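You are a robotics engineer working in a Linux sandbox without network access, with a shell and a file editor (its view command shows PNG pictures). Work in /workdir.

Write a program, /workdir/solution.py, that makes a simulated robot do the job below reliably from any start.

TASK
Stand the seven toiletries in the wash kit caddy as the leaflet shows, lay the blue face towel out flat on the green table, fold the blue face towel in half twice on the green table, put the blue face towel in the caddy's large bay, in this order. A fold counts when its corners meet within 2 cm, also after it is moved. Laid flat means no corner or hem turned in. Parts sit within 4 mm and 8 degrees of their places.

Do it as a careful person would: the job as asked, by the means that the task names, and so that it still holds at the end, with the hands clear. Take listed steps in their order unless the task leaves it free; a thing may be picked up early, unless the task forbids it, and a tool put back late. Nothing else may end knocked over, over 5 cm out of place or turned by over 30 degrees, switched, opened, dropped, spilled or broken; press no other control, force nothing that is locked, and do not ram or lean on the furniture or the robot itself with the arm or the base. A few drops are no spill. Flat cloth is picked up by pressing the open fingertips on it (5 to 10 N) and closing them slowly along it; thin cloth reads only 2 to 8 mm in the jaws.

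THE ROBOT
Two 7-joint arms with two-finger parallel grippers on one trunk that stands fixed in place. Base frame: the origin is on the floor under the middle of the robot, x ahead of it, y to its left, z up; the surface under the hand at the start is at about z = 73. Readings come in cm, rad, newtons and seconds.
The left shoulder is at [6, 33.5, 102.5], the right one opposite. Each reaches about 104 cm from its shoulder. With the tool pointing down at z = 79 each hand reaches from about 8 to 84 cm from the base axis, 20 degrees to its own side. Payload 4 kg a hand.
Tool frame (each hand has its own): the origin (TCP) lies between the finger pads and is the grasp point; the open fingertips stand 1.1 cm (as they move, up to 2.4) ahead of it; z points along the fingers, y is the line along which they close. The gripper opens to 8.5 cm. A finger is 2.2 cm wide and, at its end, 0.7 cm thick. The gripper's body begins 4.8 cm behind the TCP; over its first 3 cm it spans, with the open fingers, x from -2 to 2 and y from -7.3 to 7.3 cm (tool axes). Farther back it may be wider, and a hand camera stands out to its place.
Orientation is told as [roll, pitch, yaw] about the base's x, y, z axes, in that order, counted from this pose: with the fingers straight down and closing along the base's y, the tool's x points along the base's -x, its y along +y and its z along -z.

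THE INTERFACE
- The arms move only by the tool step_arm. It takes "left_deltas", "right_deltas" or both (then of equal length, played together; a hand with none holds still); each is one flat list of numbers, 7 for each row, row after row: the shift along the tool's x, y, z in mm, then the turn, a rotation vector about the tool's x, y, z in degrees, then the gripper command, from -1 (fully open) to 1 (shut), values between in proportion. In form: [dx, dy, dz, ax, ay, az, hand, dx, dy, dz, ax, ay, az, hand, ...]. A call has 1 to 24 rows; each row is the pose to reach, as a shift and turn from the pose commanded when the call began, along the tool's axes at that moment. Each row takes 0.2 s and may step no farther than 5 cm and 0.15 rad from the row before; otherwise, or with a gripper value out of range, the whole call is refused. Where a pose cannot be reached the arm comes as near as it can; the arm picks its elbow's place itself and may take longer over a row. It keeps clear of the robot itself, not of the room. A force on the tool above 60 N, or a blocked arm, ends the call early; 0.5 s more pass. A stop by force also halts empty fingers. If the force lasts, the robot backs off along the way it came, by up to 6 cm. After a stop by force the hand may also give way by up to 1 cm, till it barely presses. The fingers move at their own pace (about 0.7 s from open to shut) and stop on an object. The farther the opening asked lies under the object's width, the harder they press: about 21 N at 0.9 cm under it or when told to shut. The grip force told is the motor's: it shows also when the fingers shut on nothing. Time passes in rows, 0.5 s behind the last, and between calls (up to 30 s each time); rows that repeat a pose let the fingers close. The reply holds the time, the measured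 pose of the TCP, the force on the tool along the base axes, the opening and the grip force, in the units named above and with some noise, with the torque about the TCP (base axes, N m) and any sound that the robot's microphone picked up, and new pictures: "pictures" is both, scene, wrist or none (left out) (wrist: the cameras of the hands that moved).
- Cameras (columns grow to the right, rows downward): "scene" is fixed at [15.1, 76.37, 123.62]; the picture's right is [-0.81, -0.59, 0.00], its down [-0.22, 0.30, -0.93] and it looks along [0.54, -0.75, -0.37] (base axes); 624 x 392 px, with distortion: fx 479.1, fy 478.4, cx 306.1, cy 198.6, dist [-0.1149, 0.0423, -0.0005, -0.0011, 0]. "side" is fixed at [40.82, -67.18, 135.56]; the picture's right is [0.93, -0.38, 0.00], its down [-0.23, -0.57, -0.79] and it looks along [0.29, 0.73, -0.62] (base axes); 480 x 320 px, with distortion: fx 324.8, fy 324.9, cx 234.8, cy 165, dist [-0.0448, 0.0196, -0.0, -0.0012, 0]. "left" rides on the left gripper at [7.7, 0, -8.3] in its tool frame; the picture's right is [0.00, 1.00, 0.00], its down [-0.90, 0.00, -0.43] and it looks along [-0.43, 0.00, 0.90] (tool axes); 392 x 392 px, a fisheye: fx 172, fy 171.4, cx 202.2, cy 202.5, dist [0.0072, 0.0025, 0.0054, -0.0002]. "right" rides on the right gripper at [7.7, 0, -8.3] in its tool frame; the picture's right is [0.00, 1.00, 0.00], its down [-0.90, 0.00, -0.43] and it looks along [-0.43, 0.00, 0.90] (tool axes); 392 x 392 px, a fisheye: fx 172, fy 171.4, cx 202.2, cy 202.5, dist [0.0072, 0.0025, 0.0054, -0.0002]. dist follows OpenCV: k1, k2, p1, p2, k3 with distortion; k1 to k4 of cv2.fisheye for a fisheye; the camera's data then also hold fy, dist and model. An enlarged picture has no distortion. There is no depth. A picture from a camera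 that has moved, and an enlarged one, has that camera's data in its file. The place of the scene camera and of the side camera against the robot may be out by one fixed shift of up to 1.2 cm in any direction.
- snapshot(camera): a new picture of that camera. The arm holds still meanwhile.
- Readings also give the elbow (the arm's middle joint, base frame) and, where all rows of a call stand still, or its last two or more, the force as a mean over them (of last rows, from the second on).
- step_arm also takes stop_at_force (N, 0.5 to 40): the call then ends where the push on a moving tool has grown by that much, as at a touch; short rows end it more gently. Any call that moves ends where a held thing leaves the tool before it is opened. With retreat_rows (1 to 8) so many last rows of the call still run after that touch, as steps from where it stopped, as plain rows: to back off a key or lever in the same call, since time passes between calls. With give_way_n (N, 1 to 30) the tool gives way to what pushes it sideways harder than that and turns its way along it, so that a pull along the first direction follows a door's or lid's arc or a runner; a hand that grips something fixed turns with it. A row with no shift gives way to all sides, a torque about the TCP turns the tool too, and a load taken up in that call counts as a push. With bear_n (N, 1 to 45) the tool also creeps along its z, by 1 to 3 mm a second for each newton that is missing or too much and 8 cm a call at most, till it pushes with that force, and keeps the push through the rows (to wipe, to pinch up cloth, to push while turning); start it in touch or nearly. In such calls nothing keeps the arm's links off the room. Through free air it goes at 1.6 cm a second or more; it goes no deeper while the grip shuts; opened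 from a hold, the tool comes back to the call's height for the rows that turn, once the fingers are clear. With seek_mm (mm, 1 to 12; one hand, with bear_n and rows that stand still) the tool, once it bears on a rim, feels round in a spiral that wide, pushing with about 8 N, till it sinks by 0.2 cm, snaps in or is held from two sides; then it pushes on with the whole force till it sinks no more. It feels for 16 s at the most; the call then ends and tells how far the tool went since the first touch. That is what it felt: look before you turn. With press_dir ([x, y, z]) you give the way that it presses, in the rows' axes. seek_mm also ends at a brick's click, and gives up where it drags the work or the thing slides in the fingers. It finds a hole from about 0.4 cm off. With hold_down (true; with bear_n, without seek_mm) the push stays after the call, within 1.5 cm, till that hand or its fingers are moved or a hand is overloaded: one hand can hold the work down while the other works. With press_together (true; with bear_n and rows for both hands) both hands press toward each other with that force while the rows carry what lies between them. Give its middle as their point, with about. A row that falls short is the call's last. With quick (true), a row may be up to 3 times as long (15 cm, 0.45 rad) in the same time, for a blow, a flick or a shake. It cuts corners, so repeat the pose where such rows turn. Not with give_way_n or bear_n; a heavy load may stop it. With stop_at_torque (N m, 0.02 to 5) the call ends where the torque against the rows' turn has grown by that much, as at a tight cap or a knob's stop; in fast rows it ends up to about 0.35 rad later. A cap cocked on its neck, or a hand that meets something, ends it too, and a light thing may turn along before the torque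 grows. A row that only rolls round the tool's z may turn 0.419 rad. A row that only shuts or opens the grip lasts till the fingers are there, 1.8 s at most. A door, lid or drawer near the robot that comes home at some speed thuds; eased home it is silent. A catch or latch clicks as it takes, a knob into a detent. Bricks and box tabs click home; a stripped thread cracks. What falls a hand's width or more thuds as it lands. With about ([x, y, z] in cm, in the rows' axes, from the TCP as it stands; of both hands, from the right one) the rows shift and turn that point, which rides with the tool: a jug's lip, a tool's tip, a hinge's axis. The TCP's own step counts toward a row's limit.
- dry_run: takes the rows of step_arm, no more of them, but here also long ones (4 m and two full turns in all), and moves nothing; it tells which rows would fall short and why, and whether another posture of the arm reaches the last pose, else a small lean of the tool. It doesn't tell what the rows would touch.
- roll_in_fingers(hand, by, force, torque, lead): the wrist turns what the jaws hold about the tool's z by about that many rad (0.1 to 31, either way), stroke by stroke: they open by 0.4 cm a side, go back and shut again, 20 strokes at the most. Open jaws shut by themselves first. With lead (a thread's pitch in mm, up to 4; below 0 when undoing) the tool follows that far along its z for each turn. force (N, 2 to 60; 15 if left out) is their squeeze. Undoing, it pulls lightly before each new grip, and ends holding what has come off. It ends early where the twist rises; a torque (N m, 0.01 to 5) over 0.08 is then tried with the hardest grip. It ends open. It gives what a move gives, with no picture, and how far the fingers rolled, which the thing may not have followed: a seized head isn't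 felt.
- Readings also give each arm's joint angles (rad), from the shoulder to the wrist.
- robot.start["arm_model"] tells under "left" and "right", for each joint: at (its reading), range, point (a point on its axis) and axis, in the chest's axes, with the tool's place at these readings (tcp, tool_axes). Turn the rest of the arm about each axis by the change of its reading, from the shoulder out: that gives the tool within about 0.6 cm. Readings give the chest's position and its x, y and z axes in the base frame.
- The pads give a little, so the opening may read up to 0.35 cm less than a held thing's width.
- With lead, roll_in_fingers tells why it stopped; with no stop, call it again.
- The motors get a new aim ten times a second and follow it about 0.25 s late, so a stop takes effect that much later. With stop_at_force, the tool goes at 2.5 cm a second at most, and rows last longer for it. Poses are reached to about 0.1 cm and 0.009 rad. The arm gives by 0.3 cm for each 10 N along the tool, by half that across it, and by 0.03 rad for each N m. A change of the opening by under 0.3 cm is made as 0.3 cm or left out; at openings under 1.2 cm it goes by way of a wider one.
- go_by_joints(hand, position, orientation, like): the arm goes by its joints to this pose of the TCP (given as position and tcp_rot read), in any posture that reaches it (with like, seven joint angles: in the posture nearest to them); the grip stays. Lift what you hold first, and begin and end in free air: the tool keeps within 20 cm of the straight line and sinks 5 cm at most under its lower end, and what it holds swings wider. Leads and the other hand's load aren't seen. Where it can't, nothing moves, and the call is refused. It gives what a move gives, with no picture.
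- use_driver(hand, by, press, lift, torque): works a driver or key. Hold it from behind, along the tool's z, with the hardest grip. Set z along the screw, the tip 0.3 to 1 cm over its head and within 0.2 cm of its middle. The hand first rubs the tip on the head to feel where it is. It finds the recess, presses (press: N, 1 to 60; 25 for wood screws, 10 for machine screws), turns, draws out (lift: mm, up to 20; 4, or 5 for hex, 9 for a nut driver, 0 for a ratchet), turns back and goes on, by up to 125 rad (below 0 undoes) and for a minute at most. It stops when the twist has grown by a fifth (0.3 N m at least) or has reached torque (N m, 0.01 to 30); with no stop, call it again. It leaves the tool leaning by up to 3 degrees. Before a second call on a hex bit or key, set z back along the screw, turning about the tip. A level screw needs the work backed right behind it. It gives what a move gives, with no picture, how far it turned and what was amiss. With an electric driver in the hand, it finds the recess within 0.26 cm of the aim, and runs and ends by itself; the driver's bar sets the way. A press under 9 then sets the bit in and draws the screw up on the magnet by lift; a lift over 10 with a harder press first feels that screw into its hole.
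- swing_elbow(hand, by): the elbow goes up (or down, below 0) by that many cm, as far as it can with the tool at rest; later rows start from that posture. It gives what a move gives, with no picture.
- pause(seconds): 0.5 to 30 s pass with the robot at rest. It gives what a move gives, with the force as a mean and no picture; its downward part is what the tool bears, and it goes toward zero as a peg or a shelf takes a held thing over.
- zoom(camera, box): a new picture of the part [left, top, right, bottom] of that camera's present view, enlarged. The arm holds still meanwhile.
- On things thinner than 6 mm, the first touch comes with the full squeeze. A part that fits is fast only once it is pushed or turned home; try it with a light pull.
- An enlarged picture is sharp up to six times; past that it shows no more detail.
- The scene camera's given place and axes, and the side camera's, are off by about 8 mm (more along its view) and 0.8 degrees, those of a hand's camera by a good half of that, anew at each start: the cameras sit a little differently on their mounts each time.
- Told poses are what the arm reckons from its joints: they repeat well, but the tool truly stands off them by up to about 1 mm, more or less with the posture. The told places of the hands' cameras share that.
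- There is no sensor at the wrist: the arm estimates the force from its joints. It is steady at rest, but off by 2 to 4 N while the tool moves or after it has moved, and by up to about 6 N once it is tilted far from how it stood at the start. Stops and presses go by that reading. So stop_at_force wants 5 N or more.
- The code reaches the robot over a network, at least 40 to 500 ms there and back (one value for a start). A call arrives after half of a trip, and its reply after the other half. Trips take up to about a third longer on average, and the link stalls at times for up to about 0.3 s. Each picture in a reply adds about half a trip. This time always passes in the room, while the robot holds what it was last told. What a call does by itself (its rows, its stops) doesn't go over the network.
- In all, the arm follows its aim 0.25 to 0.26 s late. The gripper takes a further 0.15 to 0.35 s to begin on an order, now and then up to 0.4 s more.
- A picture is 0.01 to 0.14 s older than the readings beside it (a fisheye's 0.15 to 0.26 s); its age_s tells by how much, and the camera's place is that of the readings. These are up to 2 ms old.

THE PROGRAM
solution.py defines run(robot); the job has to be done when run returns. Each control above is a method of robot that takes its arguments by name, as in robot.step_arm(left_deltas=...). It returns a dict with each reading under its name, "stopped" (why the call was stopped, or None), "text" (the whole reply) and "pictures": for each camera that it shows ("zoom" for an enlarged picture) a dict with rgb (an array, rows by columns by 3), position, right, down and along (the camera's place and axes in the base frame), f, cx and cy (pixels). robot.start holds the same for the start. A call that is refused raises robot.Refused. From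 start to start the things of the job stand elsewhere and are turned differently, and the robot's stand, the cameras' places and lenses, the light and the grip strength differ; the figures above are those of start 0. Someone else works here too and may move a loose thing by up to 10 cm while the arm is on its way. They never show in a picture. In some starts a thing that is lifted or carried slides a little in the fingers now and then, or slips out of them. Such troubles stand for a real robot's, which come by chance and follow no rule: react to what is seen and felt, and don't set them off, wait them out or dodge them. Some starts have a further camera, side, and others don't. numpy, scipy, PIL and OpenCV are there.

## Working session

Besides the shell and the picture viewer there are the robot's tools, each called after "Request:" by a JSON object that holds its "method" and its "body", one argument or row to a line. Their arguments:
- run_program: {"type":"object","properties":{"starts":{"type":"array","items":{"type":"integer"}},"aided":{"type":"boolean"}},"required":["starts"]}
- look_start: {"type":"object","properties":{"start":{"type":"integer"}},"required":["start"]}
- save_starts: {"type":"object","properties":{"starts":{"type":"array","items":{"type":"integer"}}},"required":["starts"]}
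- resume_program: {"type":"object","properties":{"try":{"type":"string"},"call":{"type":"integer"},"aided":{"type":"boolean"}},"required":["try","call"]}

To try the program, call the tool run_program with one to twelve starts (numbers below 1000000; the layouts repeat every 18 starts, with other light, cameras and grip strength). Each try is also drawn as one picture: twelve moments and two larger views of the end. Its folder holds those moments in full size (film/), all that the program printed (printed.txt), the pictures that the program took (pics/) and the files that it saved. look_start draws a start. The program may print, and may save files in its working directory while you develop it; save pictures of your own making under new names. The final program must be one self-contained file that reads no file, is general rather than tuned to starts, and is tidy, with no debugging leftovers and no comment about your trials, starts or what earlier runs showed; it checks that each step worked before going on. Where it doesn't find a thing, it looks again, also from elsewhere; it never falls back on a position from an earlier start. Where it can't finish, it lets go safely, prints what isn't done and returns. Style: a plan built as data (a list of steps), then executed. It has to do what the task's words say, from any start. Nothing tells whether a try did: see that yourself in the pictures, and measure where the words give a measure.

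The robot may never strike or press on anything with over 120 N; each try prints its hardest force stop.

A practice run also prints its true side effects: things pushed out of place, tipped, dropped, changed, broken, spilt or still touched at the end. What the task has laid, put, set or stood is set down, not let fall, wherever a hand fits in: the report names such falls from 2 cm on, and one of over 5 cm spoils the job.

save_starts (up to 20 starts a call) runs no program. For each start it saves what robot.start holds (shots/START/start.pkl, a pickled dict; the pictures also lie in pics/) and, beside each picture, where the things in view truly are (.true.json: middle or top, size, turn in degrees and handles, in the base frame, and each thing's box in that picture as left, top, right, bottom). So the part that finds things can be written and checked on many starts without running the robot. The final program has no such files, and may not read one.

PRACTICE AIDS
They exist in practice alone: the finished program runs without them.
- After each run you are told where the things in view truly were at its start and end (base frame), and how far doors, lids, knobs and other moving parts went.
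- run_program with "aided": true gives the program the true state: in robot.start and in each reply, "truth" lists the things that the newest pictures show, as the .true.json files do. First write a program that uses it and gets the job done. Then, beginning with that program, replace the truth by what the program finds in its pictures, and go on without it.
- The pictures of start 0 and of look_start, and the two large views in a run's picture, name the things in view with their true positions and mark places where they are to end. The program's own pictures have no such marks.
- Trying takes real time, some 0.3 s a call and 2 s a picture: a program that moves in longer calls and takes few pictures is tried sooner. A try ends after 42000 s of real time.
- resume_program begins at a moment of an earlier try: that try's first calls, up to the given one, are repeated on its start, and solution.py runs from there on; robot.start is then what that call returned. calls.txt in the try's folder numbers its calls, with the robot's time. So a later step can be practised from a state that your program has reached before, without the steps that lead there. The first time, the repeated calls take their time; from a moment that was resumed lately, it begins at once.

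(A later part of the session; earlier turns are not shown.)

```bash
cd /workdir; ls; ls runs dev; cat dev/p1_core.py
```

```text
__pycache__
dev
pics
runs
shots
solution.py
start0
dev:
a.png
dbg.py
e1.py
e2.py
e3.py
e4.py
lib0.py
m0.png
m1.png
mk.sh
mm.py
mont.py
p1_core.py
pk.py
summ.py

runs:
002_start1
003_start1
004_start1
004_start14
004_start17
004_start5
006_start1
006_start14
006_start17
006_start19
006_start32
006_start35
006_start37
006_start50
006_start53
006_start55
006_start68
006_start71
"""Stand seven toiletries in the wash kit caddy, then lay out, fold and stow the face towel.

Lengths are in cm and angles in rad, in the base frame. A pose is [x, y, z, lean x, lean y, yaw]:
the tool points down, is turned by yaw, and is then leaned by the rotation vector (lean x, lean y).
"""
import cv2
import numpy as np
from scipy.optimize import least_squares
from scipy.spatial.transform import Rotation

HANDS = ("left", "right")
SIDE = {"left": 1.0, "right": -1.0}
DOWN = np.diag([-1.0, 1.0, -1.0])
UP = np.array([0.0, 0.0, 1.0])
OPEN = 8.5
WRIST_BEHIND_TCP = 31.0
WRIST_REACH = 70.5
ROW_TURN = 0.13


class Trouble(Exception):
    """A step did not work."""


# ---------------------------------------------------------------- geometry

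def unit(v):
    v = np.asarray(v, float)
    return v / (np.linalg.norm(v) + 1e-12)


def heading(angle):
    return np.array([np.cos(angle), np.sin(angle)])


def angle_of(v):
    return float(np.arctan2(v[1], v[0]))


def left_of(v):
    return np.array([-v[1], v[0]])


def wrapped(angle, period=2 * np.pi):
    return (angle + period / 2) % period - period / 2


def turned(vector):
    return Rotation.from_rotvec(vector).as_matrix()


def make_pose(xy, z, yaw=0.0, lean=(0.0, 0.0)):
    return np.array([xy[0], xy[1], z, lean[0], lean[1], yaw], float)


def lean_toward(direction, angle):
    """The lean that swings the fingertips toward a level direction."""
    return -left_of(direction) * angle


def axes_of(pose):
    return turned([pose[3], pose[4], 0.0]) @ turned([0.0, 0.0, pose[5]]) @ DOWN


def pose_of(position, axes, near_yaw):
    back = -axes[:, 2]
    hinge = np.cross(UP, back)
    lean = unit(hinge) * np.arctan2(np.linalg.norm(hinge), back[2])
    flat = turned(-lean) @ axes @ DOWN
    yaw = near_yaw + wrapped(np.arctan2(flat[1, 0], flat[0, 0]) - near_yaw)
    return np.array([*position, lean[0], lean[1], yaw])


def shifted(pose, shift):
    pose = np.array(pose, float)
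    pose[:len(shift)] += shift
    return pose


def raised(pose, by):
    return shifted(pose, [0.0, 0.0, by])


def tip_length(opening):
    """How far the fingertips stand ahead of the TCP."""
    return float(np.interp(opening, [0, 2, 4, 5, 6, 8.5], [2.42, 2.42, 2.27, 2.12, 1.9, 1.1]))


def tips_at(pose, opening=0.0):
    """The TCP pose that puts the fingertips where the given pose is."""
    return shifted(pose, -axes_of(pose)[:, 2] * tip_length(opening))


def tips_of(pose, opening=0.0):
    return shifted(pose, axes_of(pose)[:, 2] * tip_length(opening))


# ---------------------------------------------------------------- cameras

class View:
    """One picture with its camera; `error` is the mount's shift and turn in camera axes."""

    def __init__(self, picture, error=np.zeros(6)):
        self.picture = picture
        self.rgb = picture.get("rgb")
        axes = np.column_stack([picture["right"], picture["down"], picture["along"]])
        self.place = np.asarray(picture["position"], float) + axes @ error[:3]
        self.axes = axes @ turned(error[3:])
        self.focal = np.array([picture["f"], picture.get("fy", picture["f"])])
        self.middle = np.array([picture["cx"], picture["cy"]])

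    def project(self, points):
        local = (np.asarray(points, float) - self.place) @ self.axes
        model, k = self.picture.get("model"), self.picture.get("dist")
        if model == "fisheye":
            radius = np.hypot(local[..., 0], local[..., 1]) + 1e-9
            angle = np.arctan2(radius, local[..., 2])
            scale = angle * np.polyval([k[3], k[2], k[1], k[0], 1.0], angle ** 2) / radius
        else:
            scale = 1.0 / np.maximum(local[..., 2], 1e-3)
            if model == "radial":
                square = np.minimum((local[..., :2] ** 2).sum(-1) * scale ** 2, 2.0)
                scale = scale * (1 + k[0] * square + k[1] * square ** 2)
        return local[..., :2] * scale[..., None] * self.focal + self.middle

    def shows(self, pixels, margin=1.0):
        size = np.array(self.rgb.shape[1::-1])
        return ((pixels >= margin) & (pixels <= size - 1 - margin)).all(-1)

    def sample(self, pixels, image=None):
        """Interpolated values of the picture, or of an image made from it."""
        image = self.rgb if image is None else image
        flat = np.clip(pixels, -9, 9999).astype(np.float32).reshape(-1, 2)
        count = len(flat)
        flat = np.resize(flat, (-(-count // 512), 512, 2))
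        values = cv2.remap(image.astype(np.float32), flat, None, cv2.INTER_LINEAR,
                           borderMode=cv2.BORDER_REPLICATE)
        return values.reshape(-1, *image.shape[2:])[:count].reshape(pixels.shape[:-1] + image.shape[2:])


# ---------------------------------------------------------------- the robot

class Arm:
    """The kinematic model of one arm, and what is known of its state."""

    def __init__(self, hand, start):
        model = start["arm_model"][hand]
        chest, origin = np.array(start["chest axes"]).T, np.array(start["chest position"])
        self.hand, self.side = hand, SIDE[hand]
        self.home = np.array(model["at"])
        self.limits = np.array(model["range"])
        self.points = np.array(model["point"]) @ chest.T + origin
        self.hinges = np.array(model["axis"]) @ chest.T
        self.tcp = chest @ model["tcp"] + origin
        self.tool = chest @ np.array(model["tool_axes"]).T
        self.shoulder = self.points[1]
        self.pose = np.zeros(6)
        self.read(start)
        self.asked = self.opening if self.opening > 8.0 else 0.0

    def read(self, reply):
        name = self.hand + "_"
        self.joints = np.array(reply[name + "joint angles"])
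        self.opening = reply[name + "grip_width"]
        self.force = np.array(reply[name + "contact_force"])
        self.axes = Rotation.from_euler("xyz", reply[name + "tcp_rot"]).as_matrix() @ DOWN
        position = reply[name + "position"]
        self.pose = pose_of(position, self.axes,
                            self.bearing(position) + self.side * (np.pi - self.joints[6]))

    def bearing(self, place):
        return angle_of(np.asarray(place[:2]) - self.shoulder[:2])

    def last_joint(self, pose):
        """About where the wrist's last joint stands at a pose."""
        return np.pi - self.side * (pose[5] - self.bearing(pose))

    def unwound(self, pose, near=None, slack=0.3):
        """The same pose with the full turn of yaw that the wrist can take."""
        near = self.pose[5] if near is None else near
        options = [shifted(pose, [0, 0, 0, 0, 0, 2 * np.pi * k]) for k in range(-3, 4)]
        return min((p for p in options if abs(self.last_joint(p)) <= np.pi + slack),
                   key=lambda p: abs(p[5] - near))

    def in_reach(self, pose, level=False):
        """The pose, leaned as little as the reach needs; level keeps both fingertips equally high."""
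        direction = heading(self.bearing(pose))
        if level:
            direction = heading(pose[5]) * np.sign(heading(pose[5]) @ direction)
        for angle in np.arange(0.0, 0.8, 0.02):
            leaned = shifted(pose, [0, 0, 0, *lean_toward(direction, angle)])
            wrist = leaned[:3] - WRIST_BEHIND_TCP * axes_of(leaned)[:, 2]
            if np.linalg.norm(wrist - self.shoulder) <= WRIST_REACH:
                break
        return leaned

    def forward(self, joints):
        """The joints' places, the TCP and the tool's axes at the given joint angles."""
        axes, origin, places = np.eye(3), np.zeros(3), []
        turns = Rotation.from_rotvec(self.hinges * (joints - self.home)[:, None]).as_matrix()
        for turn, point in zip(turns, self.points):
            places.append(axes @ point + origin)
            origin = origin + axes @ (point - turn @ point)
            axes = axes @ turn
        return np.array(places), axes @ self.tcp + origin, axes @ self.tool

    def posture(self, pose):
        """Joint angles for a pose, with the elbow high and a little outward."""
        axes, bearing = axes_of(pose), self.bearing(pose)
        outward = np.append(left_of(heading(bearing)) * self.side, 0.0)

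        def misfit(joints):
            places, tcp, tool = self.forward(joints)
            return np.r_[tcp - pose[:3], 30 * Rotation.from_matrix(tool.T @ axes).as_rotvec(),
                         0.01 * ((places[3] - self.shoulder) @ outward - 4.0),
                         0.5 * max(0.0, abs(joints[6]) - 2.5)]

        guess = np.array([-self.side * bearing, 0.7, 0.0, 1.3, 0.0, 1.1,
                          np.clip(self.last_joint(pose), -2.6, 2.6)])
        low, high = self.limits[:, 0] + 0.05, self.limits[:, 1] - 0.05
        return least_squares(misfit, np.clip(guess, low, high), bounds=(low, high), max_nfev=40).x


class Body:
    """Moves the arms and takes pictures."""

    def __init__(self, robot):
        self.robot = robot
        self.arms = {hand: Arm(hand, robot.start) for hand in HANDS}
        self.camera_error = {hand: np.zeros(6) for hand in HANDS}
        self.lens, self.mount = {}, {}
        for hand, arm in self.arms.items():
            picture = robot.start["pictures"][hand]
            view = View(picture)
            self.lens[hand] = picture
            self.mount[hand] = (arm.axes.T @ (view.place - arm.pose[:3]), arm.axes.T @ view.axes)

    def read(self, reply):
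        for arm in self.arms.values():
            arm.read(reply)
        return reply

    def play(self, rows, **options):
        """Plays rows (pose and opening) for one or both hands; returns why it stopped, or None."""
        count, done = len(next(iter(rows.values()))), 0
        while done < count:
            take = min(24, count - done)
            while take > 1 and any(abs(path[done + take - 1][5] - self.arms[hand].pose[5]) > 2.8
                                   for hand, path in rows.items()):
                take -= 1
            deltas = {}
            for hand, path in rows.items():
                arm, numbers = self.arms[hand], []
                for row in path[done:done + take]:
                    numbers += [*(10 * arm.axes.T @ (row[:3] - arm.pose[:3])),
                                *Rotation.from_matrix(arm.axes.T @ axes_of(row)).as_rotvec(degrees=True),
                                np.clip(1 - 2 * row[6] / OPEN, -1, 1)]
                deltas[hand + "_deltas"] = [float(number) for number in numbers]
            try:
                stopped = self.read(self.robot.step_arm(**deltas, **options))["stopped"]
            except self.robot.Refused as refusal:
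                return f"refused: {refusal}"
            done += take
            for hand, path in rows.items():
                self.arms[hand].asked = path[done - 1][6]
            if stopped:
                return stopped
        return None

    def follow(self, legs, opening=None, step=4.0, rows=1, **options):
        """Straight legs through each hand's poses, at most `step` a row and at least `rows` a leg."""
        legs = {hand: np.atleast_2d(poses) for hand, poses in legs.items()}
        here = {hand: np.append(self.arms[hand].pose, self.arms[hand].asked) for hand in legs}
        paths = {hand: [] for hand in legs}
        for index in range(len(next(iter(legs.values())))):
            there = {hand: np.append(poses[index], here[hand][6] if opening is None else opening)
                     for hand, poses in legs.items()}
            ways = [there[hand] - here[hand] for hand in legs]
            count = int(np.ceil(max(rows, *(np.linalg.norm(way[:3]) / step for way in ways),
                                    *(np.linalg.norm(way[3:6]) / ROW_TURN for way in ways))))
            for hand in legs:
                paths[hand] += list(np.linspace(here[hand], there[hand], count + 1)[1:])
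            here = there
        return self.play(paths, **options)

    def miss(self, hand, pose):
        """How far a hand is from a pose, with a turn counted at a hand's length."""
        arm = self.arms[hand]
        turn = Rotation.from_matrix(arm.axes.T @ axes_of(pose)).magnitude()
        return float(np.linalg.norm(arm.pose[:3] - pose[:3]) + 10 * turn)

    def move(self, legs, opening=None, step=4.0, rows=1, within=1.0):
        """Like follow, but the hands have to arrive."""
        stopped = self.follow(legs, opening, step, rows)
        ends = {hand: np.atleast_2d(poses)[-1] for hand, poses in legs.items()}
        if not stopped and max(self.miss(hand, end) for hand, end in ends.items()) > within:
            stopped = self.follow(ends, opening, step=min(step, 2.0))
        if stopped or max(self.miss(hand, end) for hand, end in ends.items()) > within:
            raise Trouble(stopped or "a hand did not reach its place")

    def grip(self, hands, opening, rows=1):
        return self.follow({hand: self.arms[hand].pose for hand in hands}, opening, rows=rows)

    def swing(self, hand, pose):
        """Goes by the joints, through free air, and ends in a roomy posture."""
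        arm = self.arms[hand]
        orientation = Rotation.from_matrix(axes_of(pose) @ DOWN).as_euler("xyz")
        try:
            self.read(self.robot.go_by_joints(
                hand=hand, position=[float(v) for v in pose[:3]],
                orientation=[float(v) for v in orientation], like=[float(v) for v in arm.posture(pose)]))
        except self.robot.Refused:
            pass
        if self.miss(hand, pose) > 0.5 or abs(arm.pose[5] - pose[5]) > 1.0:
            self.move({hand: pose})

    def camera(self, hand, pose=None):
        """The hand's camera, at the present or another pose, without a picture."""
        pose = self.arms[hand].pose if pose is None else pose
        offset, axes = self.mount[hand]
        right, down, along = (axes_of(pose) @ axes).T
        return View(dict(self.lens[hand], position=pose[:3] + axes_of(pose) @ offset,
                         right=right, down=down, along=along), self.camera_error[hand])

    def camera_over(self, hand, place, yaw, lean=(0.0, 0.0)):
        """The pose that puts the hand's camera at a place."""
        pose = make_pose(place, place[2], yaw, lean)
        return shifted(pose, -axes_of(pose) @ self.mount[hand][0])

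    def look(self, hand, points):
        """An enlarged picture from the hand's camera that holds the given points."""
        camera = self.camera(hand)
        pixels = camera.project(np.reshape(points, (-1, 3)))
        size = np.array(camera.rgb.shape[1::-1])
        low, high = np.clip(pixels.min(0), 30, size - 70), np.clip(pixels.max(0), 70, size - 30)
        middle, half = (low + high) / 2, np.maximum((high - low) / 2, 20)
        box = np.r_[np.maximum(middle - half, 0), np.minimum(middle + half, size)]
        reply = self.robot.zoom(camera=hand, box=[int(round(v)) for v in box])
        return View(reply["pictures"]["zoom"], self.camera_error[hand])


def block(middle, half):
    """The eight corners of an upright box."""
    signs = np.array([[x, y, z] for x in (-1, 1) for y in (-1, 1) for z in (-1, 1)])
    return np.asarray(middle, float) + signs * np.asarray(half, float)
```

```bash
cd /workdir; cat dev/e4.py dev/dbg.py dev/pk.py dev/mm.py dev/summ.py dev/mk.sh; nproc; free -g
```

```text
def run(robot):
    b=Body(robot); R=b.arms['right']; L=b.arms['left']
    b.swing('left',L.unwound(make_pose([35,52],103,0.9)))
    b.swing('right',R.unwound(b.camera_over('right',[48,-25,116],-0.7),near=0))
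    b.look('right',block([52,-25,75],[26,26,0]))
    c=TRUTH['wash kit caddy']; C=np.array(c['centre']); a=np.radians(c['yaw']+90); f=heading(a); H=np.r_[C[:2]-f*9,75.4]
    for dx,dy,z,yaw,ln in((0,0,100,-.6,0),(0,0,100,-1.6,0),(0,0,112,-3.1,0),(0,0,99,-4.3,0),(-12,0,101,-.5,.4),(2,-14,101,-4.7,.4)):
        b.swing('right',R.unwound(b.camera_over('right',[H[0]+dx,H[1]+dy,z],yaw,lean_toward(heading(yaw),ln)),near=yaw))
        b.look('right',block(H,[7,11,0]))
        if z>110: b.look('right',block([C[0],C[1],75],[16,12,0]))
    for dx,dy,yaw in((-8,-14,-1.57),(-14,0,-1.57),(-14,22,-1.57)):
        b.swing('right',R.unwound(b.camera_over('right',[H[0]+dx+8,H[1]+dy,114],yaw),near=yaw))
        b.look('right',block([H[0]+dx+8,H[1]+dy,75],[22,22,0]))
    names=[n for n in sorted(TRUTH) if 'bottle' in n or 'box' in n]
    for n in names:
        p=np.array(TRUTH[n]['centre'])
        b.move({'right':R.in_reach(b.camera_over('right',[p[0],p[1],98],-1.57))})
        b.look('right',block(p+[0,0,2],[3.5,3.5,3]))
        b.move({'right':R.in_reach(make_pose(p[:2]+[0,-3],88,-1.57))})
        b.look('right',block(p,[2.5,2.5,6]))
    T=np.array(TRUTH['blue face towel']['centre'])
    b.swing('right',R.in_reach(R.unwound(b.camera_over('right',[T[0],T[1],110],-.5),near=0)))
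    b.look('right',block(T,[17,17,0]))
    # the gripper from the side
    b.swing('right',R.unwound(make_pose([45,-12],100,0),near=0))
    b.swing('left',L.unwound(make_pose([40,14],104,1.57*-1+.0,lean_toward([0,-1],1.0)),near=4.7))
    b.move({'right':make_pose([45,-12],100,-1.57)})
    for w in(8.5,4.5,2.5):
        b.grip(['right'],w); b.look('left',block([45,-12,106],[9,0,11]))
    b.move({'right':make_pose([45,-12],100,-3.14)}); b.look('left',block([45,-12,108],[13,0,13]))


# ================= development wrapper =================
import builtins as _b, pickle as _pk, time as _tm, traceback as _tb, sys as _sys, os as _os
np.set_printoptions(precision=2, suppress=True, linewidth=220)
_LOG = open('log.txt', 'w'); TRUTH = {}; _PICS = []; _T0 = _tm.time(); _ST = {'t': 0, 'n': 0}
def log(*a): _b.print(*a, file=_LOG, flush=True)
def _stack():
    return '<'.join(f.name for f in _tb.extract_stack()[::-1] if f.filename.endswith('solution.py') and f.name not in ('_stack','call','play','follow','move','run','_run','_wrapped','<lambda>'))[:60]
class _Proxy:
    def __init__(s, r):
        s._r = r; s.Refused = r.Refused; s.start = dict(r.start); s._note(r.start, 'start')
        if 'arm_model' not in s.start: log('no arm model in start')
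    def _note(s, r, name):
        for t in r.get('truth') or []: TRUTH[t['name']] = t
        if 't' in r: _ST['t'] = r['t']
        if 'left_position' in r: _ST['read'] = {k: v for k, v in r.items() if k.startswith(('left_', 'right_'))}
        for c, p in (r.get('pictures') or {}).items():
            q = dict(p); q['rgb'] = cv2.imencode('.png', p['rgb'][..., ::-1])[1].tobytes()
            with open('pics.pkl', 'ab') as f: _pk.dump(dict(n=_ST['n'], t=_ST['t'], cam=_ST.get('cam', c) if c == 'zoom' else c, kind=c, by=_stack(), pic=q, truth=dict(TRUTH), read=_ST.get('read'), err={k: v.copy() for k, v in _ST.get('err', {}).items()}), f)
    def __getattr__(s, name):
        def call(**k):
            _ST['n'] += 1; _ST['cam'] = k.get('camera')
            try: r = getattr(s._r, name)(**k)
            except s._r.Refused as e:
                _ST['n'] -= 1; log(f'  REFUSED {name} {_stack()}: {e}'); raise
            s._note(r, name); o = ''
            hs = [h for h in HANDS if h + '_deltas' in k or k.get('hand') == h]
            for h in hs:
                if h + '_position' in r: o += f" {h[0].upper()}{np.array(r[h+'_position'])}{np.degrees(r[h+'_tcp_rot']).round().astype(int)} F{np.round(r[h+'_contact_force']).astype(int)} w{r[h+'_grip_width']} g{r[h+'_grip_force']:.0f} q{np.round(r[h+'_joint angles'],1)}"
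            log(f"#{_ST['n']} {_ST['t']:.0f}s {name[:4]} {_stack()}{o}" + (f" STOP {r['stopped'][:90]}" if r.get('stopped') else '') + ''.join(f' SOUND {v}' for kk, v in r.items() if 'sound' in kk or 'heard' in kk))
            return r
        return call
_init = Body.__init__
def _binit(s, r): _init(s, r); _ST['err'] = s.camera_error
Body.__init__ = _binit
def print(*a): log('PRINT', *a); _b.print(*a)
_run = run
def run(robot):
    try: _run(_Proxy(robot))
    except Exception: log(_tb.format_exc()); _b.print(_tb.format_exc()[-300:])
    log('wall', round(_tm.time() - _T0), 'sim', _ST['t'], 'cpu', round(_tm.process_time()))
import pickle,glob,cv2,numpy as np
np.set_printoptions(precision=2,suppress=True,linewidth=200)
def load(run):
    out=[]
    with open(glob.glob(f'/workdir/runs/{run}')[0]+'/pics.pkl','rb') as f:
        while True:
            try: d=pickle.load(f)
            except EOFError: break
            d['pic']['rgb']=cv2.imdecode(np.frombuffer(d['pic']['rgb'],np.uint8),1)[...,::-1].copy(); out.append(d)
    return out
def tile(ims,cols,W=None,path='/workdir/dev/a.png'):
    ims=[np.clip(i,0,255).astype(np.uint8) for i in ims]; ims=[i if i.ndim==3 else np.dstack([i]*3) for i in ims]
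    if W: ims=[cv2.resize(i,(W,int(i.shape[0]*W/i.shape[1])),interpolation=cv2.INTER_AREA) for i in ims]
    H=max(i.shape[0] for i in ims); W=max(i.shape[1] for i in ims); o=np.zeros((-(-len(ims)//cols)*H,cols*W,3),np.uint8)
    for k,i in enumerate(ims): o[k//cols*H:k//cols*H+i.shape[0],k%cols*W:k%cols*W+i.shape[1]]=i
    cv2.imwrite(path,o[...,::-1])
def label(im,t):
    im=np.ascontiguousarray(np.clip(im,0,255).astype(np.uint8)); cv2.putText(im,str(t),(3,14),0,.5,(255,255,0),1); return im
import cv2,numpy as np,glob,sys,os
# usage: mm.py runprefix pattern idxlist width [starts]: one row per run
runs=sorted(glob.glob(f'/workdir/runs/{sys.argv[1]}*'))
if len(sys.argv)>5: runs=[r for r in runs if r.split('start')[-1].split('_')[0] in sys.argv[5].split(',')]
W=int(sys.argv[4]); rows=[]
for run in runs:
    fs=sorted(glob.glob(run+'/'+sys.argv[2])); row=[]
    for k in map(int,sys.argv[3].split(',')):
        try: f=fs[k]; i=cv2.imread(f)
        except IndexError: f='none.png'; i=np.zeros((W,W,3),np.uint8)
        h,w=i.shape[:2]
        if w>h and os.environ.get('SQ','1')=='1': i=i[:,(w-h)//2:(w+h)//2]
        i=cv2.resize(i,(W,int(W*i.shape[0]/i.shape[1])),interpolation=cv2.INTER_AREA)
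        cv2.putText(i,run.split('_',1)[1]+' '+os.path.basename(f)[:-4],(3,13),0,.42,(0,255,255),1); row.append(i)
    H=max(i.shape[0] for i in row); rows.append(np.hstack([np.pad(i,((0,H-i.shape[0]),(0,0),(0,0))) for i in row]))
per=int(os.environ.get('PER','1'))
while len(rows)%per: rows.append(np.zeros_like(rows[0]))
H=max(r.shape[0] for r in rows); rows=[np.pad(r,((0,H-r.shape[0]),(0,0),(0,0))) for r in rows]
o=np.vstack([np.hstack(rows[i:i+per]) for i in range(0,len(rows),per)]); cv2.imwrite('/workdir/dev/a.png',o); print(o.shape)
import pickle,json,glob
import numpy as np
def truth(s):
    T={}
    for f in glob.glob(f'shots/{s}/pics/*.true.json'):
        for t in json.load(open(f))['things']: T[t['name']]=t
    return T
if __name__=='__main__':
  for s in range(18):
    T=truth(s)
    st=pickle.load(open(f'shots/{s}/start.pkl','rb'))
    g=T['green table']['top'];c=T['wash kit caddy']
    print(s,len(st['pictures']),'tab',g[:2],'caddy',c['centre'][:2],c['yaw'],'towel',T['blue face towel']['centre'][:2],T['blue face towel']['lies_open'],[ (n,t['centre'][:2]) for n,t in T.items() if n in('price block','yellow t-shirt','wash kit leaflet')])
    print('    ',' '.join(f"{n[:4]}({T[n]['centre'][0]},{T[n]['centre'][1]})" for n in sorted(T) if 'bottle' in n or 'box' in n))
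    print('    ',T['blue face towel']['own_corners'])
#!/bin/bash
cd /workdir; cat "$@" > solution.py; python3 -m py_compile solution.py; date
2
               total        used        free      shared  buff/cache   available
Mem:               3           0           3           0           0           3
Swap:              0           0           0
```

Request:
{"method": "run_program", "body": {
  "starts": [0,6,7,9,14],
  "aided": true
}}

```text
start 0: the program ran to its end; ended at 111 s after 63 calls; force stops 0; side effects: none; picture: runs/007_start0/film.png
truly, at the start (base frame, cm): wash kit caddy middle [68.3, -17.0, 74.2], turned -90.0 degrees; shampoo bottle middle [42.0, -16.0, 77.4], turned -10.0 degrees; cologne bottle middle [73.1, -32.0, 77.4], turned 170.0 degrees; mouthwash bottle middle [41.9, -29.4, 76.9], turned -152.0 degrees; lotion bottle middle [61.0, -31.9, 77.0], turned 88.0 degrees; soap box middle [48.8, -13.9, 76.6], turned -121.0 degrees; toothpaste box middle [50.9, -31.6, 78.2], turned -32.0 degrees; talc box middle [51.5, 11.9, 76.8], turned 148.0 degrees; blue face towel middle [67.7, 12.7, 74.7], its own corners [[66.6, 15.3, 73.3], [58.6, 10.3, 76.1], [74.8, 0.6, 73.3], [75.7, 25.5, 73.6]], 44% lying open; green table top [74.7, 32.0, 73.0], turned -90.0 degrees; caddy's large bay top [73.1, -17.0, 73.4], turned -90.0 degrees; orange plug middle [49.6, -42.2, 73.5], turned 0.0 degrees; green plug middle [45.2, -42.1, 73.6], turned 0.0 degrees; red plug middle [54.2, -42.2, 73.5], turned 0.0 degrees; price block middle [46.2, 30.0, 75.0], turned -90.0 degrees; blue plug middle [58.7, -53.6, 73.6], turned 0.0 degrees
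truly, at the end (base frame, cm): wash kit caddy middle [68.3, -17.0, 74.2], turned -90.0 degrees; shampoo bottle middle [42.0, -16.0, 77.4], turned -10.0 degrees; cologne bottle middle [73.1, -32.0, 77.4], turned 170.0 degrees; mouthwash bottle middle [41.9, -29.4, 76.9], turned -152.0 degrees; lotion bottle middle [61.0, -31.9, 77.0], turned 88.0 degrees; soap box middle [48.8, -13.9, 76.6], turned -121.0 degrees; toothpaste box middle [50.9, -31.6, 78.2], turned -32.0 degrees; talc box middle [51.5, 11.9, 76.8], turned 148.0 degrees; blue face towel middle [67.7, 12.7, 74.7], its own corners [[66.6, 15.3, 73.3], [58.6, 10.3, 76.1], [74.8, 0.6, 73.3], [75.7, 25.5, 73.6]], 44% lying open; green table top [74.7, 32.0, 73.0], turned -90.0 degrees; caddy's large bay top [73.1, -17.0, 73.4], turned -90.0 degrees; price block middle [46.2, 30.0, 75.0], turned -90.0 degrees; green plug middle [45.2, -42.1, 73.6], turned 0.0 degrees; orange plug middle [49.6, -42.2, 73.5], turned 0.0 degrees; red plug middle [54.2, -42.2, 73.5], turned 0.0 degrees

start 6: the program ran to its end; ended at 130 s after 63 calls; force stops 0; side effects: none; picture: runs/007_start6/film.png
truly, at the start (base frame, cm): wash kit caddy middle [63.3, -32.0, 74.2], turned -90.0 degrees; shampoo bottle middle [44.3, -32.8, 77.4], turned -42.0 degrees; cologne bottle middle [39.4, -41.2, 77.4], turned 7.0 degrees; mouthwash bottle middle [71.7, -45.8, 76.9], turned 12.0 degrees; lotion bottle middle [45.2, -43.7, 77.0], turned -156.0 degrees; soap box middle [45.2, -11.3, 76.6], turned 144.0 degrees; toothpaste box middle [43.0, -17.0, 78.2], turned -163.0 degrees; talc box middle [43.0, -21.8, 76.8], turned 161.0 degrees; blue face towel middle [61.6, 0.7, 74.6], its own corners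 [[60.7, 2.2, 73.3], [52.3, -3.7, 75.3], [69.8, -10.9, 73.3], [69.3, 14.8, 73.5]], 45% lying open; green table top [69.7, 17.0, 73.0], turned -90.0 degrees; caddy's large bay top [68.1, -32.0, 73.4], turned -90.0 degrees; price block middle [41.2, 15.0, 75.0], turned -90.0 degrees; red plug middle [49.2, -57.2, 73.5], turned 0.0 degrees; orange plug middle [44.6, -57.2, 73.5], turned 0.0 degrees; green plug middle [40.2, -57.1, 73.6], turned 0.0 degrees; yellow t-shirt middle [56.9, 38.0, 75.2], its own corners (two of the hem, then the upper outer ends) [[51.8, 35.7, 73.3], [57.3, 38.6, 73.2], [60.1, 31.8, 73.1], [52.5, 49.5, 73.1]], the middle of its top edge [61.4, 41.5, 73.2], 22% lying open
truly, at the end (base frame, cm): wash kit caddy middle [63.3, -32.0, 74.2], turned -90.0 degrees; shampoo bottle middle [44.3, -32.8, 77.4], turned -42.0 degrees; cologne bottle middle [39.4, -41.2, 77.4], turned 7.0 degrees; mouthwash bottle middle [71.7, -45.8, 76.9], turned 12.0 degrees; lotion bottle middle [45.2, -43.7, 77.0], turned -156.0 degrees; soap box middle [45.2, -11.3, 76.6], turned 144.0 degrees; toothpaste box middle [43.0, -17.0, 78.2], turned -163.0 degrees; talc box middle [43.0, -21.8, 76.8], turned 161.0 degrees; blue face towel middle [61.6, 0.7, 74.6], its own corners [[60.7, 2.2, 73.3], [52.3, -3.7, 75.3], [69.8, -10.9, 73.3], [69.3, 14.8, 73.5]], 45% lying open; green table top [69.7, 17.0, 73.0], turned -90.0 degrees; caddy's large bay top [68.1, -32.0, 73.4], turned -90.0 degrees; price block middle [41.2, 15.0, 75.0], turned -90.0 degrees; yellow t-shirt middle [56.9, 38.0, 75.2], its own corners (two of the hem, then the upper outer ends) [[51.8, 35.7, 73.3], [57.3, 38.6, 73.2], [60.1, 31.8, 73.1], [52.5, 49.5, 73.1]], the middle of its top edge [61.4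, 41.5, 73.2], 22% lying open

start 7: the program ran to its end; ended at 153 s after 63 calls; force stops 0; side effects: none; picture: runs/007_start7/film.png
truly, at the start (base frame, cm): wash kit caddy middle [53.3, -22.0, 74.2], turned -90.0 degrees; shampoo bottle middle [49.2, -36.3, 77.4], turned -49.0 degrees; cologne bottle middle [32.7, -12.3, 77.4], turned 33.0 degrees; mouthwash bottle middle [27.9, -31.3, 76.9], turned 169.0 degrees; lotion bottle middle [35.6, -37.4, 77.0], turned -63.0 degrees; soap box middle [34.1, -29.9, 76.6], turned -82.0 degrees; toothpaste box middle [33.5, -18.9, 78.2], turned 113.0 degrees; talc box middle [33.1, 7.1, 76.8], turned 122.0 degrees; blue face towel middle [45.9, 9.2, 74.7], its own corners [[44.8, 10.5, 73.4], [36.7, 3.6, 75.1], [54.8, -1.8, 73.3], [52.9, 23.4, 73.5]], 44% lying open; green table top [59.7, 27.0, 73.0], turned -90.0 degrees; caddy's large bay top [58.1, -22.0, 73.4], turned -90.0 degrees; red plug middle [39.2, -47.2, 73.5], turned 0.0 degrees; orange plug middle [34.6, -47.2, 73.5], turned 0.0 degrees; blue plug middle [43.7, -58.5, 73.6], turned 0.0 degrees; green plug middle [30.2, -47.1, 73.6], turned 0.0 degrees; price block middle [31.2, 25.0, 75.0], turned -90.0 degrees
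truly, at the end (base frame, cm): wash kit caddy middle [53.3, -22.0, 74.2], turned -90.0 degrees; shampoo bottle middle [49.2, -36.3, 77.4], turned -49.0 degrees; cologne bottle middle [32.7, -12.3, 77.4], turned 33.0 degrees; mouthwash bottle middle [27.9, -31.3, 76.9], turned 169.0 degrees; lotion bottle middle [35.6, -37.4, 77.0], turned -63.0 degrees; soap box middle [34.1, -29.9, 76.6], turned -82.0 degrees; toothpaste box middle [33.5, -18.9, 78.2], turned 113.0 degrees; talc box middle [33.1, 7.1, 76.8], turned 122.0 degrees; blue face towel middle [45.9, 9.2, 74.7], its own corners [[44.8, 10.5, 73.4], [36.7, 3.6, 75.1], [54.8, -1.8, 73.3], [52.9, 23.4, 73.5]], 44% lying open; green table top [59.7, 27.0, 73.0], turned -90.0 degrees; caddy's large bay top [58.1, -22.0, 73.4], turned -90.0 degrees; price block middle [31.2, 25.0, 75.0], turned -90.0 degrees; wash kit leaflet middle [80.5, -19.0, 86.3], turned -89.0 degrees; red plug middle [39.2, -47.2, 73.5], turned 0.0 degrees

start 9: the program ran to its end; ended at 120 s after 63 calls; force stops 0; side effects: none; picture: runs/007_start9/film.png
truly, at the start (base frame, cm): wash kit caddy middle [59.0, -15.4, 74.2], turned -87.0 degrees; shampoo bottle middle [37.7, -7.4, 77.4], turned 155.0 degrees; cologne bottle middle [42.7, -34.1, 77.4], turned 90.0 degrees; mouthwash bottle middle [72.5, -31.2, 76.9], turned -121.0 degrees; lotion bottle middle [30.2, -11.2, 77.0], turned -123.0 degrees; soap box middle [37.9, 8.8, 76.6], turned -172.0 degrees; toothpaste box middle [38.2, -15.6, 78.2], turned -158.0 degrees; talc box middle [36.6, -25.3, 76.8], turned 96.0 degrees; blue face towel middle [57.4, 18.4, 74.9], its own corners [[56.3, 20.0, 73.3], [48.0, 13.5, 74.6], [66.3, 7.0, 73.3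], [65.1, 30.9, 73.4]], 40% lying open; green table top [64.7, 32.0, 73.0], turned -90.0 degrees; caddy's large bay top [63.8, -15.2, 73.4], turned -87.0 degrees; price block middle [36.2, 30.0, 75.0], turned -90.0 degrees; red plug middle [44.2, -42.2, 73.5], turned 0.0 degrees; orange plug middle [39.6, -42.2, 73.5], turned 0.0 degrees; green plug middle [35.2, -42.1, 73.6], turned 0.0 degrees; yellow t-shirt middle [51.9, 53.0, 75.2], its own corners (two of the hem, then the upper outer ends) [[46.9, 50.7, 73.3], [52.3, 53.6, 73.2], [55.1, 46.8, 73.1], [47.5, 64.5, 73.1]], the middle of its top edge [56.4, 56.5, 73.2], 22% lying open
truly, at the end (base frame, cm): wash kit caddy middle [59.0, -15.4, 74.2], turned -87.0 degrees; shampoo bottle middle [37.7, -7.4, 77.4], turned 155.0 degrees; cologne bottle middle [42.7, -34.1, 77.4], turned 90.0 degrees; mouthwash bottle middle [72.5, -31.2, 76.9], turned -121.0 degrees; lotion bottle middle [30.2, -11.2, 77.0], turned -123.0 degrees; soap box middle [37.9, 8.8, 76.6], turned -172.0 degrees; toothpaste box middle [38.2, -15.6, 78.2], turned -158.0 degrees; talc box middle [36.6, -25.3, 76.8], turned 96.0 degrees; blue face towel middle [57.4, 18.4, 74.9], its own corners [[56.3, 20.0, 73.3], [48.0, 13.5, 74.6], [66.3, 7.0, 73.3], [65.1, 30.9, 73.4]], 40% lying open; green table top [64.7, 32.0, 73.0], turned -90.0 degrees; caddy's large bay top [63.8, -15.2, 73.4], turned -87.0 degrees; price block middle [36.2, 30.0, 75.0], turned -90.0 degrees; red plug middle [44.2, -42.2, 73.5], turned 0.0 degrees; orange plug middle [39.6, -42.2, 73.5], turned 0.0 degrees; green plug middle [35.2, -42.1, 73.6], turned 0.0 degrees

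start 14: the program ran to its end; ended at 155 s after 63 calls; force stops 0; side effects: none; picture: runs/007_start14/film.png
truly, at the start (base frame, cm): wash kit caddy middle [62.3, -31.4, 74.2], turned -84.0 degrees; shampoo bottle middle [63.0, -46.4, 77.4], turned -129.0 degrees; cologne bottle middle [37.8, -42.1, 77.4], turned -38.0 degrees; mouthwash bottle middle [54.7, -46.5, 76.9], turned -90.0 degrees; lotion bottle middle [47.2, -48.5, 77.0], turned -78.0 degrees; soap box middle [43.2, -40.9, 76.6], turned -88.0 degrees; toothpaste box middle [42.2, -26.6, 78.2], turned -71.0 degrees; talc box middle [43.3, -14.2, 76.8], turned -74.0 degrees; blue face towel middle [61.1, 1.4, 74.8], its own corners [[60.8, 4.1, 73.3], [50.3, -5.6, 75.0], [62.6, -10.8, 73.3], [71.9, 11.3, 73.3]], 42% lying open; green table top [69.7, 17.0, 73.0], turned -90.0 degrees; caddy's large bay top [67.1, -30.9, 73.4], turned -84.0 degrees; price block middle [41.2, 15.0, 75.0], turned -90.0 degrees; red plug middle [49.2, -57.2, 73.5], turned 0.0 degrees; orange plug middle [44.6, -57.2, 73.5], turned 0.0 degrees; green plug middle [40.2, -57.1, 73.6], turned 0.0 degrees; blue plug middle [53.7, -68.6, 73.6], turned 0.0 degrees
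truly, at the end (base frame, cm): wash kit caddy middle [62.3, -31.4, 74.2], turned -84.0 degrees; shampoo bottle middle [63.0, -46.4, 77.4], turned -129.0 degrees; cologne bottle middle [37.8, -42.1, 77.4], turned -38.0 degrees; mouthwash bottle middle [54.7, -46.5, 76.9], turned -90.0 degrees; lotion bottle middle [47.2, -48.5, 77.0], turned -78.0 degrees; soap box middle [43.2, -40.9, 76.6], turned -88.0 degrees; toothpaste box middle [42.2, -26.6, 78.2], turned -71.0 degrees; talc box middle [43.3, -14.2, 76.8], turned -74.0 degrees; blue face towel middle [61.1, 1.4, 74.8], its own corners [[60.8, 4.1, 73.3], [50.3, -5.6, 75.0], [62.6, -10.8, 73.3], [71.9, 11.3, 73.3]], 42% lying open; green table top [69.7, 17.0, 73.0], turned -90.0 degrees; caddy's large bay top [67.1, -30.9, 73.4], turned -84.0 degrees; price block middle [41.2, 15.0, 75.0], turned -90.0 degrees; yellow t-shirt middle [56.9, 38.0, 75.2], its own corners (two of the hem, then the upper outer ends) [[51.9, 35.6, 73.3], [57.3, 38.6, 73.2], [60.1, 31.8, 73.1], [52.5, 49.5, 73.1]], the middle of its top edge [61.4, 41.5, 73.2], 22% lying open
```

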